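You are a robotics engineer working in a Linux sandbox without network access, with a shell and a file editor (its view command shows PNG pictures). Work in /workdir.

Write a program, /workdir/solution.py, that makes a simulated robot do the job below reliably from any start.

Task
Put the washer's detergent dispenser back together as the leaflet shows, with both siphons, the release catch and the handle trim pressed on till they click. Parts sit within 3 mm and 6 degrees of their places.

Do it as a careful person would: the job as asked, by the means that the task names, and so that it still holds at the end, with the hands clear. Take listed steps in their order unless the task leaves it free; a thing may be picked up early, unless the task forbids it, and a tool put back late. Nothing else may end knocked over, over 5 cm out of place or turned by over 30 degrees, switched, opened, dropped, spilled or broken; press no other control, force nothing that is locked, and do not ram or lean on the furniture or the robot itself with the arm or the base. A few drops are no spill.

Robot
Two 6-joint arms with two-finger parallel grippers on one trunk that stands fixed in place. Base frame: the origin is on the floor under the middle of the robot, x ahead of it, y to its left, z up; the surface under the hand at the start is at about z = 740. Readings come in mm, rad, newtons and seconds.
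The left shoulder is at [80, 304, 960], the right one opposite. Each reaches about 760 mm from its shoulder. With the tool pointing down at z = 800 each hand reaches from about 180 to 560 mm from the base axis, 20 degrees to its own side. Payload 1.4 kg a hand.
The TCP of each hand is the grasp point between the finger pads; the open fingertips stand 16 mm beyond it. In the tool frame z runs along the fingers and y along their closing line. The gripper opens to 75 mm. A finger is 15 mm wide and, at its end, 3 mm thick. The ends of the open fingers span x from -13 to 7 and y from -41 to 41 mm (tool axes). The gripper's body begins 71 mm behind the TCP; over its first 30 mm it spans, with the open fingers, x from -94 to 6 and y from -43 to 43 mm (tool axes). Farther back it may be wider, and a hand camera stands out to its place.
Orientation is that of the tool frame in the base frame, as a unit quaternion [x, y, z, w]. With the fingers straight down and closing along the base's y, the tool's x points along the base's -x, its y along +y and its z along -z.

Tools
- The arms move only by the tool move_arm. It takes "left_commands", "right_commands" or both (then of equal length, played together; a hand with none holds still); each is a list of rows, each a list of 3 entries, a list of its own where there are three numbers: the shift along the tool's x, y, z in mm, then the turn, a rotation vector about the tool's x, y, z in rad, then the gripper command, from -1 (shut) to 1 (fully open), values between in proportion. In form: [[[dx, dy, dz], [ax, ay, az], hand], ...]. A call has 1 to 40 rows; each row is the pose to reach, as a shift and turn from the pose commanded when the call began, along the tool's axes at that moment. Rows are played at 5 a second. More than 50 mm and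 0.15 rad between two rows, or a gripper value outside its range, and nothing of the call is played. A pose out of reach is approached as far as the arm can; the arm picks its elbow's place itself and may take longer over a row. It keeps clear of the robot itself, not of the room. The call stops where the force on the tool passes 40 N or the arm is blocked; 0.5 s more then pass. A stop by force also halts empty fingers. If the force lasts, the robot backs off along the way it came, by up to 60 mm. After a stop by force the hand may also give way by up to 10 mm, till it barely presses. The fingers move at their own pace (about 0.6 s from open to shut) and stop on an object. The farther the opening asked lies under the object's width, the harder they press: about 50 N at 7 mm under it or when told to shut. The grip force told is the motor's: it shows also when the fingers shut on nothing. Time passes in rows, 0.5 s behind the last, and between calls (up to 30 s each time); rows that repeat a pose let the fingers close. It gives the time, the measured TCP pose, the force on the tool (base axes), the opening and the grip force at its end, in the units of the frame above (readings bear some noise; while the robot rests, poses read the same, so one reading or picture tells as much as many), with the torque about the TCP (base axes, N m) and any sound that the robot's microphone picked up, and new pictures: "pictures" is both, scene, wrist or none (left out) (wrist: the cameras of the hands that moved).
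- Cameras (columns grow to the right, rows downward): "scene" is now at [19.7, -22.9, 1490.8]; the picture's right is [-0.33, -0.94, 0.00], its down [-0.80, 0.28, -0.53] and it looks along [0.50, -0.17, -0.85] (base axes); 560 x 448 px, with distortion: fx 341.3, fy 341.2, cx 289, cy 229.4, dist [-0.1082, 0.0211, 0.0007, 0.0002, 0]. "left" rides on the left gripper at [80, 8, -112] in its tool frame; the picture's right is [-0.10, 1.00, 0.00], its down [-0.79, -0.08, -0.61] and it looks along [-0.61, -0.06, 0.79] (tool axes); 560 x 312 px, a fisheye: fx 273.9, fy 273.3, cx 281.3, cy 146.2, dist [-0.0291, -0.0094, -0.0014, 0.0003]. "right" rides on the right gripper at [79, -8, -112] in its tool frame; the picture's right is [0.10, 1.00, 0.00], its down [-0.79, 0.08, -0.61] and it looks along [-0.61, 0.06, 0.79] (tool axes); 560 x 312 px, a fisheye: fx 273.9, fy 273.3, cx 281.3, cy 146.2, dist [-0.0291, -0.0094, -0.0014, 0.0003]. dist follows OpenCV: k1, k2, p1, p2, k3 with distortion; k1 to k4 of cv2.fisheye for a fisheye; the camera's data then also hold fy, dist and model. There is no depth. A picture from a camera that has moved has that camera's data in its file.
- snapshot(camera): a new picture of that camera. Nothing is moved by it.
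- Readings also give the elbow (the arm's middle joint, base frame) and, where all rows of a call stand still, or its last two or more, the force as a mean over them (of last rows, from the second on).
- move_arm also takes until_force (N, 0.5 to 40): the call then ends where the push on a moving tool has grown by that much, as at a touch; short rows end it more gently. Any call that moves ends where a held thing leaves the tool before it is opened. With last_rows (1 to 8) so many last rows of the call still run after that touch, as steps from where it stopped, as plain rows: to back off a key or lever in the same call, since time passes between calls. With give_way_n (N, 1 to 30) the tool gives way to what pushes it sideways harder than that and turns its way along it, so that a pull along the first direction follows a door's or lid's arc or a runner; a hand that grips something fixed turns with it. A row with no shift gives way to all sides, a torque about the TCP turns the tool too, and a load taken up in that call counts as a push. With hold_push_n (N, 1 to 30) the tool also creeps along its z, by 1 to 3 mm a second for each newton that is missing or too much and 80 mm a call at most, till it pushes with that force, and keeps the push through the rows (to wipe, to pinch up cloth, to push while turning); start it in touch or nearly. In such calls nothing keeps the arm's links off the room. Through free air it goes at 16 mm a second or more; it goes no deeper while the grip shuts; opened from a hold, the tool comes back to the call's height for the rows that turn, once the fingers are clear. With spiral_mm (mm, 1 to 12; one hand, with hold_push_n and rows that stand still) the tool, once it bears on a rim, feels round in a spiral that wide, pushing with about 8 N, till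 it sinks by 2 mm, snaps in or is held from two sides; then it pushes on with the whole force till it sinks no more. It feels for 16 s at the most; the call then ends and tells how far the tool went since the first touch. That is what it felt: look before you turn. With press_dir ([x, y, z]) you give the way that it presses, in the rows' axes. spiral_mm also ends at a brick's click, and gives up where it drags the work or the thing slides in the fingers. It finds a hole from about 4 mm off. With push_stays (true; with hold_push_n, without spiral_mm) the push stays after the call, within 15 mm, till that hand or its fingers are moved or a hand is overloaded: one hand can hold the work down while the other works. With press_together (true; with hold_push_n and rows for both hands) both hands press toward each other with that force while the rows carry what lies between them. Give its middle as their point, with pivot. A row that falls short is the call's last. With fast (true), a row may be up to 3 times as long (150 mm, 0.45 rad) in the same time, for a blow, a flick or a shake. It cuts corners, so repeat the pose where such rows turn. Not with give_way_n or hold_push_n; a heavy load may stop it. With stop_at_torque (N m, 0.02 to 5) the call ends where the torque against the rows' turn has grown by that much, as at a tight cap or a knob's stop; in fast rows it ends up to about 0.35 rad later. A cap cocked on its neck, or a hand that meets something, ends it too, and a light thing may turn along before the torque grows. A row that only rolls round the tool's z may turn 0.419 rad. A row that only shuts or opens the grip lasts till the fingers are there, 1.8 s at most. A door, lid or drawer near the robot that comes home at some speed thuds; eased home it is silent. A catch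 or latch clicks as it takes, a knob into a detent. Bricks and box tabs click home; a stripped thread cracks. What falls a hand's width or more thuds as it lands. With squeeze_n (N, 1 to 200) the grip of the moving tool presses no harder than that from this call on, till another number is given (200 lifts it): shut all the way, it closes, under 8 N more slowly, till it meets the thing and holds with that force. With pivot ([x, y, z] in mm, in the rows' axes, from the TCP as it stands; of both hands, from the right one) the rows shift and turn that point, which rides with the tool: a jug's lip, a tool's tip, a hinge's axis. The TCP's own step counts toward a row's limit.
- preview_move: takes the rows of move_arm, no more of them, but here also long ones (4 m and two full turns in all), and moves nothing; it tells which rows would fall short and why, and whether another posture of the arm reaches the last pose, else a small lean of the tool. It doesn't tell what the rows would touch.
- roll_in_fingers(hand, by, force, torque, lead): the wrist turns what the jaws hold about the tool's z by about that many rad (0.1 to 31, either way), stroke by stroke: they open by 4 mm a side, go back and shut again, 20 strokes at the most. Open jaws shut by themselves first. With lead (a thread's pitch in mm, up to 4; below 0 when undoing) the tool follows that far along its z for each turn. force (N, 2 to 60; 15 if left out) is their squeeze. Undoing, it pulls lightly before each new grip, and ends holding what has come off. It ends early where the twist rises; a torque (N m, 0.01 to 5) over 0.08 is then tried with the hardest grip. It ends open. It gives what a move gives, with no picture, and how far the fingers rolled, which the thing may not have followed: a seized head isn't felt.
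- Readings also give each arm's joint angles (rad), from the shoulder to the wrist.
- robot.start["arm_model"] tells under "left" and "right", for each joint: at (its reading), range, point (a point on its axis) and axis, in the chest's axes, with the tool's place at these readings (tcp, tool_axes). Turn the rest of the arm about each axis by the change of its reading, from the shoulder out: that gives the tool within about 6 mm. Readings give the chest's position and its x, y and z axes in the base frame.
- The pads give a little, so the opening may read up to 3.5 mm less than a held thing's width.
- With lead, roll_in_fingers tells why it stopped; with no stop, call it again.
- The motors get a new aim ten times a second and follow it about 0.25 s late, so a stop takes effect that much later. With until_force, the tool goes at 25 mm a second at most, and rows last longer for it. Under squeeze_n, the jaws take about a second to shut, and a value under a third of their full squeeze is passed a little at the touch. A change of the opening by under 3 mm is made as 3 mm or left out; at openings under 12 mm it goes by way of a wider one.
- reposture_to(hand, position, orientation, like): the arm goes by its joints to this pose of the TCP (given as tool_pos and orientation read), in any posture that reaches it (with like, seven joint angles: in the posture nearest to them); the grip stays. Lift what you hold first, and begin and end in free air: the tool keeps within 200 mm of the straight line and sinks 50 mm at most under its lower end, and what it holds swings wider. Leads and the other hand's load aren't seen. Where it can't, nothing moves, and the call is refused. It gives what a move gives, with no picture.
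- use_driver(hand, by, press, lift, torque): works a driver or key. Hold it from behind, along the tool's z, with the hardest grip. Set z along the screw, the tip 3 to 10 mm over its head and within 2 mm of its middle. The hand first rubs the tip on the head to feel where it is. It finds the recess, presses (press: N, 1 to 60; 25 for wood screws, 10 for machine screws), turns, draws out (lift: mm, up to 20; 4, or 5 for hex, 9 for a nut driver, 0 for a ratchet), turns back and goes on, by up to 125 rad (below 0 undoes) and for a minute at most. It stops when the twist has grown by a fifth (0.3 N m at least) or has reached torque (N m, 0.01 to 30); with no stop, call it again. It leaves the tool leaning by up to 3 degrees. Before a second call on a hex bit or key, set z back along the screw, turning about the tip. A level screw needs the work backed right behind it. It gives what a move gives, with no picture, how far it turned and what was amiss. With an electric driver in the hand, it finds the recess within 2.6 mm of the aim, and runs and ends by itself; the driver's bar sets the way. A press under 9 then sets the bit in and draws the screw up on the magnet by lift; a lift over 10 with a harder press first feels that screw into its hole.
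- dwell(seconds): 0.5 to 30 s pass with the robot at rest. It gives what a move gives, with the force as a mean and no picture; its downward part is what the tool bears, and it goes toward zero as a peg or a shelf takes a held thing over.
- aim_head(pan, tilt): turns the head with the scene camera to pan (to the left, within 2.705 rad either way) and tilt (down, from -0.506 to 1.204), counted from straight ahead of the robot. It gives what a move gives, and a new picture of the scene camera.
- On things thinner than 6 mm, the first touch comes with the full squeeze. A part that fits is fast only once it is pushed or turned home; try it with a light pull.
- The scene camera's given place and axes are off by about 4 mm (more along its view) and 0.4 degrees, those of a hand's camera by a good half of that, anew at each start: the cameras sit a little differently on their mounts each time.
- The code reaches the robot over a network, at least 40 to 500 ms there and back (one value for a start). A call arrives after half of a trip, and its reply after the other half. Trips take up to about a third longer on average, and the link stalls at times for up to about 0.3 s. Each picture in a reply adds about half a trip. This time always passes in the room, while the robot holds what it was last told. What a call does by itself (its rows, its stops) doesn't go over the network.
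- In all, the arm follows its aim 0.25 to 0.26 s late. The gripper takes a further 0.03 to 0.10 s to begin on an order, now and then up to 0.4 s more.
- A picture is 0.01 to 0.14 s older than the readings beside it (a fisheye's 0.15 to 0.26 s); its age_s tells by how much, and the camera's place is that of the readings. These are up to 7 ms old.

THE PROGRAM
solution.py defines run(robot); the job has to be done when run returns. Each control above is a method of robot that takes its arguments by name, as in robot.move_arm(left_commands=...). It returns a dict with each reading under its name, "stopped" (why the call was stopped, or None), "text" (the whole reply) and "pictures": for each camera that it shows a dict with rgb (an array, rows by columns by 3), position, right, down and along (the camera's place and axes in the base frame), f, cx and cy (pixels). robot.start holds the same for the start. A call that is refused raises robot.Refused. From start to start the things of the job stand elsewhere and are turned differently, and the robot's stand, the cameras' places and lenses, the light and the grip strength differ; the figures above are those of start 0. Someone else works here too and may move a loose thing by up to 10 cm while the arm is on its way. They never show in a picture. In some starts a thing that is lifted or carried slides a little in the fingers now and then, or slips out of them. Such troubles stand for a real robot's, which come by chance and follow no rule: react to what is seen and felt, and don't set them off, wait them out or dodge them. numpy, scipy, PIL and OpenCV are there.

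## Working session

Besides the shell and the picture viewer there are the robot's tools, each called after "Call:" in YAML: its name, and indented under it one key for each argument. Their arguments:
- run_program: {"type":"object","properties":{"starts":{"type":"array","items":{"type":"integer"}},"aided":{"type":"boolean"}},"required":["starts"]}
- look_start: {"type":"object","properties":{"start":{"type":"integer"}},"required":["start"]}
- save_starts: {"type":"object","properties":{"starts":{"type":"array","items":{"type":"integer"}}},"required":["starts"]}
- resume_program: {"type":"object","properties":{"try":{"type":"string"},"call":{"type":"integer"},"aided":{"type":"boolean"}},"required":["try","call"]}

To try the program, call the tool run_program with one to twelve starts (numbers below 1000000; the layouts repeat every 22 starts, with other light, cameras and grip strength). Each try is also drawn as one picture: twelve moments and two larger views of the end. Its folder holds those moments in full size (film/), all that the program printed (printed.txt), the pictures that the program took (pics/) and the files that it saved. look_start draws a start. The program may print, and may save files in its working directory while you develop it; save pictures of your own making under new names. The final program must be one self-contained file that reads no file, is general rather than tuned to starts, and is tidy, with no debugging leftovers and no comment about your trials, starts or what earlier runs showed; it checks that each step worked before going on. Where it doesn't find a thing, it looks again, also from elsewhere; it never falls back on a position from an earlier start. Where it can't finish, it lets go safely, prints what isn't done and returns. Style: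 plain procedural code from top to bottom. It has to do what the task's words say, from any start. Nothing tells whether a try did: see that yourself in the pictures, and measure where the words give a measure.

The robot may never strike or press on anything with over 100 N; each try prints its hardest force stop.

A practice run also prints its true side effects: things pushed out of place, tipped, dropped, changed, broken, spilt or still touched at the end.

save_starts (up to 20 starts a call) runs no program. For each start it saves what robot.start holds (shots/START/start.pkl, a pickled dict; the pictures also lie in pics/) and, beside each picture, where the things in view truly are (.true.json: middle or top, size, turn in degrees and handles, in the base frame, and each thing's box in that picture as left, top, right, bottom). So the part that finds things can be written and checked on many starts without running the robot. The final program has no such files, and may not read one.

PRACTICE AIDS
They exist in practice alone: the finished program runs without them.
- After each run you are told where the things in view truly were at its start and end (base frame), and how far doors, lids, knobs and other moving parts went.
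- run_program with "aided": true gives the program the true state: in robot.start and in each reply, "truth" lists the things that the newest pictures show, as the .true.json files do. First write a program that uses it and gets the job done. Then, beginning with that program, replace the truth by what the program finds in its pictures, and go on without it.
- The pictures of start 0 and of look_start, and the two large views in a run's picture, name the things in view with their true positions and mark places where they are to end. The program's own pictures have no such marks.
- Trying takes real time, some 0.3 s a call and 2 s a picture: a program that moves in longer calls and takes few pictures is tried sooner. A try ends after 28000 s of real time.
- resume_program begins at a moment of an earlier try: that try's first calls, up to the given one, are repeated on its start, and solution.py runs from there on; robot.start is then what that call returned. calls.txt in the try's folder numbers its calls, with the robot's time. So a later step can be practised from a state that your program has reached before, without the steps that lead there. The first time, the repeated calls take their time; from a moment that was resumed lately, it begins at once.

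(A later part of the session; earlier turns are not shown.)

```bash
cd /workdir && cat > tmp/end039.txt <<'E'
330 522 -279 768 -160|579 -307 779 -160|474 -309 779 -161|528 -328 800 -161|489 -187 781 -160|488 -350 768 106|591 -340 794 -160|487 -180 818 -161
331 401 161 765 -160|458 134 776 -160|353 131 776 20|407 111 797 -160|366 252 778 -160|368 90 765 -15|470 100 791 -161|364 259 815 -161
332 430 -264 767 -93|477 -222 780 -93|439 -320 779 -93|477 -278 800 87|332 -258 778 -93|483 -322 768 128|512 -224 795 -93|324 -258 814 87
334 372 -79 767 -20|345 -22 778 160|428 -87 779 -20|399 -36 799 160|338 -171 779 -20|442 -45 767 111|357 12 793 -20|335 -178 815 161
335 367 78 767 -160|424 50 779 -160|319 47 777 -160|374 29 799 20|334 169 779 -160|335 6 766 46|436 17 794 20|331 176 816 -161
336 367 -160 767 -21|342 -103 778 -21|422 -168 780 159|394 -118 800 -21|332 -251 780 -21|439 -127 768 64|354 -68 793 159|329 -258 816 160
338 368 5 767 -163|423 -25 779 -163|317 -22 778 -163|371 -44 799 16|340 99 779 -163|331 -64 766 -167|433 -60 794 -162|337 106 816 -163
343 370 -45 767 -160|427 -72 779 -160|322 -76 778 20|376 -94 799 -160|337 47 778 -160|338 -117 767 -75|440 -105 794 -159|334 54 814 -159
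344 463 242 768 180|507 196 779 180|407 230 779 180|451 192 800 0|463 339 781 180|408 186 768 -72|507 160 794 0|463 346 818 180
345 370 0 767 -160|427 -28 779 -160|322 -31 778 20|376 -49 799 20|337 92 779 -160|337 -72 766 -160|439 -61 794 21|334 99 816 20
347 395 -162 766 -161|452 -190 779 -161|347 -191 777 -161|400 -212 798 -161|363 -70 780 -161|362 -233 765 36|463 -224 793 19|360 -63 816 19
350 371 -44 767 -161|428 -72 779 19|323 -74 777 19|376 -93 799 -161|338 48 779 -161|338 -115 766 72|439 -106 794 19|335 55 816 -161
E
python dev/chk.py tmp/end039.txt | cut -c1-50
F='slid\?|  pick |  drag |  ins |  press|calib|  shut|lifted|over spot'
echo 331; grep -A9 'plan front panel.*SEAT' runs/039_start331/printed.txt | grep -v -E '  pick |slid\?' | head -0; awk '/plan front panel.*SEAT/{p=1} p' runs/039_start331/printed.txt | grep -v -E 'slid\?|  pick ' | head -12 | cut -c1-150
echo 344; awk '/SEATED softener/{p=1} p' runs/039_start344/printed.txt | grep -v -E "$F" | sed 's/np.float64//g; s/array//g' | head -32 | cut -c1-190; grep tight runs/039_start344/printed.txt | cut -c1-60
echo 347; awk '/SEATED release/{p=1} p' runs/039_start347/printed.txt | grep -v -E "$F" | sed 's/np.float64//g; s/array//g' | head -24 | cut -c1-150
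```

```text
330 worst 1.3 mm trim 1 deg baffle tilt 0.0 [0.7 0
331 worst 1.4 mm panel 1 deg catch tilt 0.0 [0.6 0
332 worst 1.3 mm baffle 0 deg flap tilt 1.4 [1.3 1
334 worst 1.7 mm trim 1 deg trim tilt 0.6 [0.8 1.1
335 worst 1.4 mm cover 1 deg trim tilt 1.1 [1.  0.
336 worst 1.6 mm baffle 1 deg trim tilt 1.1 [1.4 1
338 worst 1.7 mm baffle 1 deg cover tilt 0.8 [0.8 
343 worst 1.2 mm trim 1 deg catch tilt 1.1 [0.5 1.
344 worst 1.3 mm cover 0 deg flap tilt 0.0 [1.  0.
345 worst 1.5 mm baffle 1 deg catch tilt 0.8 [1.  
347 worst 1.8 mm flap 0 deg flap tilt 1.0 [1.8 1.7
350 worst 1.2 mm trim 0 deg flap tilt 1.1 [0.7 0.6
331
#139 plan front panel 2.2 left w16+24 lean 29->29 skew 0 roll 13->31 m 0.17 0.53 to SEAT up [0. 0. 1.] yaw -70 gap 9
#144   shut 15.3 [3.  0.  1.3][ 0.  0. -0.]
  lifted 1.00 15.3 [ 2.7 -0.6 -0.5][ 0.   0.7 -0.1]
#145   ins 0.91 0.98 [  6.8 -13.   49.6] [-0.1 -1.3 -0.2] hand 15.3 [-0.3 -0.6 -1.5][ 0.1  0.6 -0.1]
#146   ins 0.88 0.91 [-0.3 -8.5 27.5] [ 0.5 -0.3 -0.2] hand 15.3 [-0.3 -0.6 -1.5][ 0.1  0.6 -0.2]
#147   ins 0.90 0.93 [-0.5 -2.  27.6] [-0.3  0.2  0.1] hand 15.3 [-0.3 -0.6 -1.6][ 0.1  0.6 -0.1]
#148   ins 0.88 0.93 [-0.4 -0.9 26.8] [0.  0.2 0.1] hand 15.3 [-0.3 -0.6 -1.5][ 0.1  0.6 -0.2]
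#149   tap [0. 0.] [-3.9  1.2 13.8] level 20.0
  ins 0.86 1.00 [-5.9  1.3 -2.5] [0.4 1.1 0.2] hand 15.3 [-0.4 -0.6 -1.6][ 0.1  0.6 -0.1]
#150 PUT BACK front panel
  over spot 0.96 15.3 [-0.4 -0.7 -1.6][ 0.2  0.7 -0.1]
#151   down [-3.5  1.1  6. ][ 0.2  0.9 -0.1]
344
#104 SEATED softener cover clicked False t=726
inspect release catch right 1.00 [716.5 -87.4 750.6] [-0.  0.  1.]
#105 mouth release catch 22.0 0.09
plan drag release catch 5.4 60 ('right', (55.60725490002221), (([ 0.3,  1.4,  0.9,  0.1,  1.4, -1.6]), (0.2674118147646186)), ([-77.9, -45. ,   0. ]))
#107 #108 #109 #110 inspect release catch right 1.00 [720.7 -89.4 750.8] [ 0. -0.  1.]
#111 mouth release catch 22.0 0.06
inspect release catch right 1.00 [716.3 -86.  750.7] [ 0. -0.  1.]
#112 mouth release catch 22.0 0.13
plan drag release catch 5.4 60 ('right', (55.60725490002221), (([ 0.3,  1.4,  0.9,  0.1,  1.4, -1.6]), (0.2654044641497893)), ([-77.9, -45. ,   0. ]))
#114 #115 #116 #117 inspect release catch right 1.00 [718.1 -90.9 750.7] [0. 0. 1.]
#118 mouth release catch 22.0 0.05
inspect release catch right 1.00 [714.  -87.9 750.8] [ 0. -0.  1.]
#119 mouth release catch 22.0 0.14
plan drag release catch 5.3 60 ('right', (55.607254900022205), (([ 0.3,  1.3,  0.9,  0. ,  1.4, -1.6]), (0.2926815338594389)), ([-77.9, -45. ,   0. ]))
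#121 #122 #123 #124 inspect release catch right 0.89 [ 680.5 -116.3  754.9] [ 1. -0.  0.]
#125 mouth release catch 0.0 0.17
inspect release catch right 1.00 [716.5 -93.5 750.7] [0. 0. 1.]
#126 mouth release catch 22.0 0.11
inspect release catch right 1.00 [710.7 -90.8 750.8] [0. 0. 1.]
#127 mouth release catch 22.0 0.18
plan release catch 14.2 right w19+23 lean 56->49 skew 29 roll -53->-66 m 0.40 0.71 to [295.  90.] up [0. 0. 1.] yaw 30 gap 24
inspect release catch right 0.55 [789.1 -32.3 755.4] [-1.  0. -0.]
#133 inspect release catch right 1.00 [712.7 -93.9 750.8] [-0.  0.  1.]
#134 mouth release catch 22.0 0.06
plan drag release catch 5.3 60 ('right', (50.726549792650474), (([ 0.3,  1.4,  0.8,  0.2,  1.4, -1.6]), (0.1980221911234878)), ([-90.,   0.,   0.]))
#136 #137 #138 #139 inspect release catch right 1.00 [689.6 -90.6 751. ] [-0. -0.  1.]
#140 mouth release catch 22.0 0.15
plan release catch 8.0 right w30+20 lean 51->50 skew 18 roll 29->-47 m 0.41 0.82 to [385.   0.] up [0. 0. 1.] yaw -90 gap 24
inspect release catch right 0.77 [797.8 -84.2 754.6] [1. 0. 0.]
#146 mouth release catch 22.0 0.24
inspect release catch right 1.00 [697.8 -90.4 749.4] [-0.  1.  0.]
#147 mouth release catch 22.0 0.22
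tight route -354.5589972600287
tight route -354.69583615462443
tight route -354.8292893560438
tight route -354.8105554932681
tight route -354.81055549326834
347
#98 SEATED release catch clicked True t=624
inspect gel flap left 0.89 [767.5 137.7 778.1] [-0. -0.  1.]
#99 plan gel flap 8.4 left w22+24 lean 70->70 skew 0 roll -13->-22 m 0.08 0.55 to [295. -45.] up [0. 0. 1.] yaw 90 gap 24
#105   down [ 2.1 -1.8 -0.2][-0.2 -0.6 -0.5]
#106 inspect gel flap right 0.93 [296.   -6.5 743.4] [0. 1. 0.]
#107 inspect gel flap right 0.88 [295.3  -9.3 743.6] [-0.  1. -0.]
#108 plan gel flap 5.5 left w22+24 lean 39->-50 skew 0 roll -43->93 m 0.72 0.43 to [295. -45.] up [0. 0. 1.] yaw 59 gap 24
#113   down [ 3.  -2.1  4.9][-0.7 -0.1  0.2]
#114 inspect gel flap right 0.71 [291.2 -39.3 774.2] [-0. -0.  1.]
#115 plan gel flap 0.0 right w4+24 lean 0->0 skew 0 roll 73->-2 m 0.78 0.57 to SEAT up [0. 0. 1.] yaw 107 gap 9
#116 inspect gel flap right 0.84 [306.   -7.9 742.2] [ 0.  1. -0.]
#117 inspect gel flap right 0.80 [304.  -10.9 743.1] [-0.  1. -0.]
#118 plan gel flap 5.5 left w22+24 lean 39->-50 skew 0 roll -81->93 m 0.63 0.43 to [295. -45.] up [0. 0. 1.] yaw 59 gap 24
#124   down [ 1.9 -1.2  4.5][-0.2 -0.2  0.1]
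#125 inspect gel flap right 0.70 [290.8 -43.  774.2] [-0. -0.  1.]
#126 plan gel flap 0.0 right w4+24 lean 0->0 skew 0 roll 72->-2 m 0.79 0.59 to SEAT up [0. 0. 1.] yaw 109 gap 9
inspect gel flap right 0.85 [275.7 -60.8 742.4] [-0.  1.  0.]
#130 inspect gel flap right 0.87 [274.8 -62.9 742.9] [-0.  1.  0.]
#131 plan drag gel flap 2.5 60 ('right', (-0.0), (([0.8, 0.6, 1.9, 0.6, 1.5, 0.1]), (0.9735262850211235)), ([ 0., 45.,  0.]))
#133 #134 #135 #136 inspect gel flap right 0.86 [275.  -31.6 743.4] [-0.  1.  0.]
#137 plan gel flap 8.5 right w22+24 lean 0->0 skew 0 roll -16->16 m 0.96 0.44 to [ 548. -421.] up [0. 1. 0.] yaw 59 gap 24
#144   down [-0.7 -1.7 -0.9][ 0.3 -0.2 -0.2]
#145 inspect gel flap right 0.93 [ 519.3 -404.3  742. ] [-0.  1.  0.]
#146 plan gel flap 4.9 right w22+24 lean 39->-50 skew 0 roll 17->-59 m 0.94 0.74 to [ 295. -495.] up [0. 0. 1.] yaw 59 gap 24
```

```bash
cd /workdir; ls; cat dev/build.sh; wc -l src/*.py
```

```text
dev
pics
runs
shots
solution.py
src
start0
tmp
#!/bin/bash
# dev build (with logging); "final" strips the DEV lines
cd /workdir
if [ "$1" = final ]; then cat src/p*.py | grep -v '# DEV$' > solution.py; else cat src/p*.py dev/log.py "$@" > solution.py; fi
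python -c "import ast;ast.parse(open('solution.py').read())"; python -m pyflakes solution.py 2>/dev/null | head; wc -l solution.py
   121 src/p1_geometry.py
   147 src/p2_shapes.py
   251 src/p3_vision.py
   129 src/p4_moves.py
   188 src/p5_looking.py
   245 src/p6_room.py
   375 src/p7_planning.py
   605 src/p8_skills.py
   131 src/p9_run.py
  2192 total
```

```bash
cd /workdir; cat src/p9*.py
```

```text
# ---------------------------------------------------------------- the job

THINGS = ['leaflet', 'dispenser', 'front panel', 'rest', 'gel flap', 'bleach baffle', 'softener cover', 'release catch',
          'blue siphon', 'green siphon', 'handle trim']
LEAFLET_STEPS = [SIPHONS, ['softener cover'], ['release catch'], PLATES, ['front panel'], ['handle trim']]
TRIM_ON_SIDE = 14.1  # the fingers shut farther than this only on the trim's height, not on its width


def carry_out(robot, move):
    """Picks a thing up and puts it down or in, as planned."""
    globals()['MOVE'] = move  # DEV
    hand, name = move['hand'], move['name']
    attempts.setdefault(('take', name), []).append((hand, (places[name] @ move['pick'])[:3, :3]))
    if not pick(robot, move):
        return
    del attempts['take', name]
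    if name == 'handle trim' and (hands[hand]['width'] < TRIM_ON_SIDE or len(attempts.get(('seat', name), ())) > 1):
        roll_trim(robot, hand)
        return
    if not move['home']:
        put_down(robot, hand, move['goal'], move['gap'])
        return
    attempts.setdefault(('seat', name), []).append((hand, (places['dispenser'] @ move['goal'] @ move['held'])[:3, :3]))
    if not insert(robot, hand, move['goal']):
        LOG('PUT BACK', name)  # DEV
        put_down(robot, hand, *plan_laying_by(hand))
    elif make_fast(robot, hand, move['goal'], move['gap']):
        del attempts['seat', name]
        seated[name] = move['goal']
        place('dispenser', places['dispenser'])
        LOG('SEATED', name, 'clicked', heard['click'], 't=%.0f' % NOW[0])  # DEV


def move_aside(robot, name, cells_wanted, body):
    move = plan_part(name, body, cells_wanted) if find(robot, name) else None
    if move:
        carry_out(robot, move)
    return move is not None


def arrange_dispenser(robot, worth):
    """Stands the dispenser where the hands can best work on it, if that is worth so much; gives whether anything was moved."""
    moved = False
    for _ in range(8):
        move = plan_dispenser(worth) if 'dispenser' in places else None
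        if move is None:
            break
        site = ground_under(apply(move['goal'], DISPENSER_GROUND))
        in_way = [name for name in in_the_way(site) if not is_over_dispenser(name)]
        if not in_way:
            carry_out(robot, move)
            find(robot, 'dispenser')
            worth = max(worth, 1.5)
        elif not move_aside(robot, in_way[0], site, move['goal']):
            break
        moved = True
    return moved


def fit_part(robot, name):
    """Brings a part home, making room first where it has to; gives whether it is home."""
    for attempt in range(16):
        if name in seated or not ('dispenser' in places or find(robot, 'dispenser')) or not find(robot, name):
            break
        if attempt % 4 < 3 and drag(robot, name):
            continue
        move = plan_part(name, places['dispenser'])
        if move:
            carry_out(robot, move)
            continue
        needed = room_to_take_plates()
        in_way = [other for other in in_the_way(needed) if other not in PLATES] if name in PLATES else []
        if not (move_aside(robot, in_way[0], needed, places['dispenser']) if in_way else arrange_dispenser(robot, 5)):
            break
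    return name in seated


def fit_step(robot, names):
    """Does one step of the leaflet, in which a part that can't be had yet waits for the other; gives whether it is done."""
    return any([fit_part(robot, name) for name in names]) and all(fit_part(robot, name) for name in names)


def check_all(robot):
    """Looks whether the cover and the plates have stayed on their seats; those that haven't count as loose again."""
    hand = min(hands, key=lambda hand: np.linalg.norm(middle_of('dispenser') - arm_base(hand)))
    poses, _, cost = viewpoints(hand, middle_of('dispenser'), 215, ['dispenser', *PARTS])
    for name in [name for name in seated if name in HUES and name not in CLICKING and len(poses)]:
        if not sits_home(robot, hand, look_from(robot, hand, poses[cost.argmin()]), name, seated[name]):
            del seated[name]


def clear_hands(robot):
    """Puts down whatever is still held and parks both arms."""
    for hand, state in hands.items():
        if state['load']:
            put_down(robot, hand, *plan_laying_by(hand))
    for hand in hands:
        park(robot, hand)


def assemble(robot):
    clear_hands(robot)
    survey(robot, [name for name in THINGS if name not in places])
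    if 'dispenser' in places and not seated:
        arrange_dispenser(robot, 0)
    if all(fit_step(robot, names) for names in LEAFLET_STEPS):
        check_all(robot)
        for name in PARTS:
            fit_part(robot, name)


def report(robot):
    undone = [name for name in PARTS if name not in seated]
    print('Not fitted: ' + ', '.join(undone) if undone else 'All parts are fitted.')
    if 'dispenser' in places:
        x, y, _ = middle_of('dispenser')
        if not see_dispenser(make_view(robot.aim_head(pan=np.arctan2(y, x), tilt=0.98)['pictures']['scene']), 14):
            print('With the hands clear, the dispenser is not seen where it was left.')


def run(robot):
    wake(robot)
    for stage in (assemble, clear_hands, report):
        for _ in range(3):
            try:
                stage(robot)
                break
            except Exception as trouble:
                import traceback; LOG('CRASH', traceback.format_exc())  # DEV
                print('A step could not be taken:', repr(trouble))
    LOG('t=%.0f' % NOW[0], '\n' + '.' * 2500)  # DEV
```

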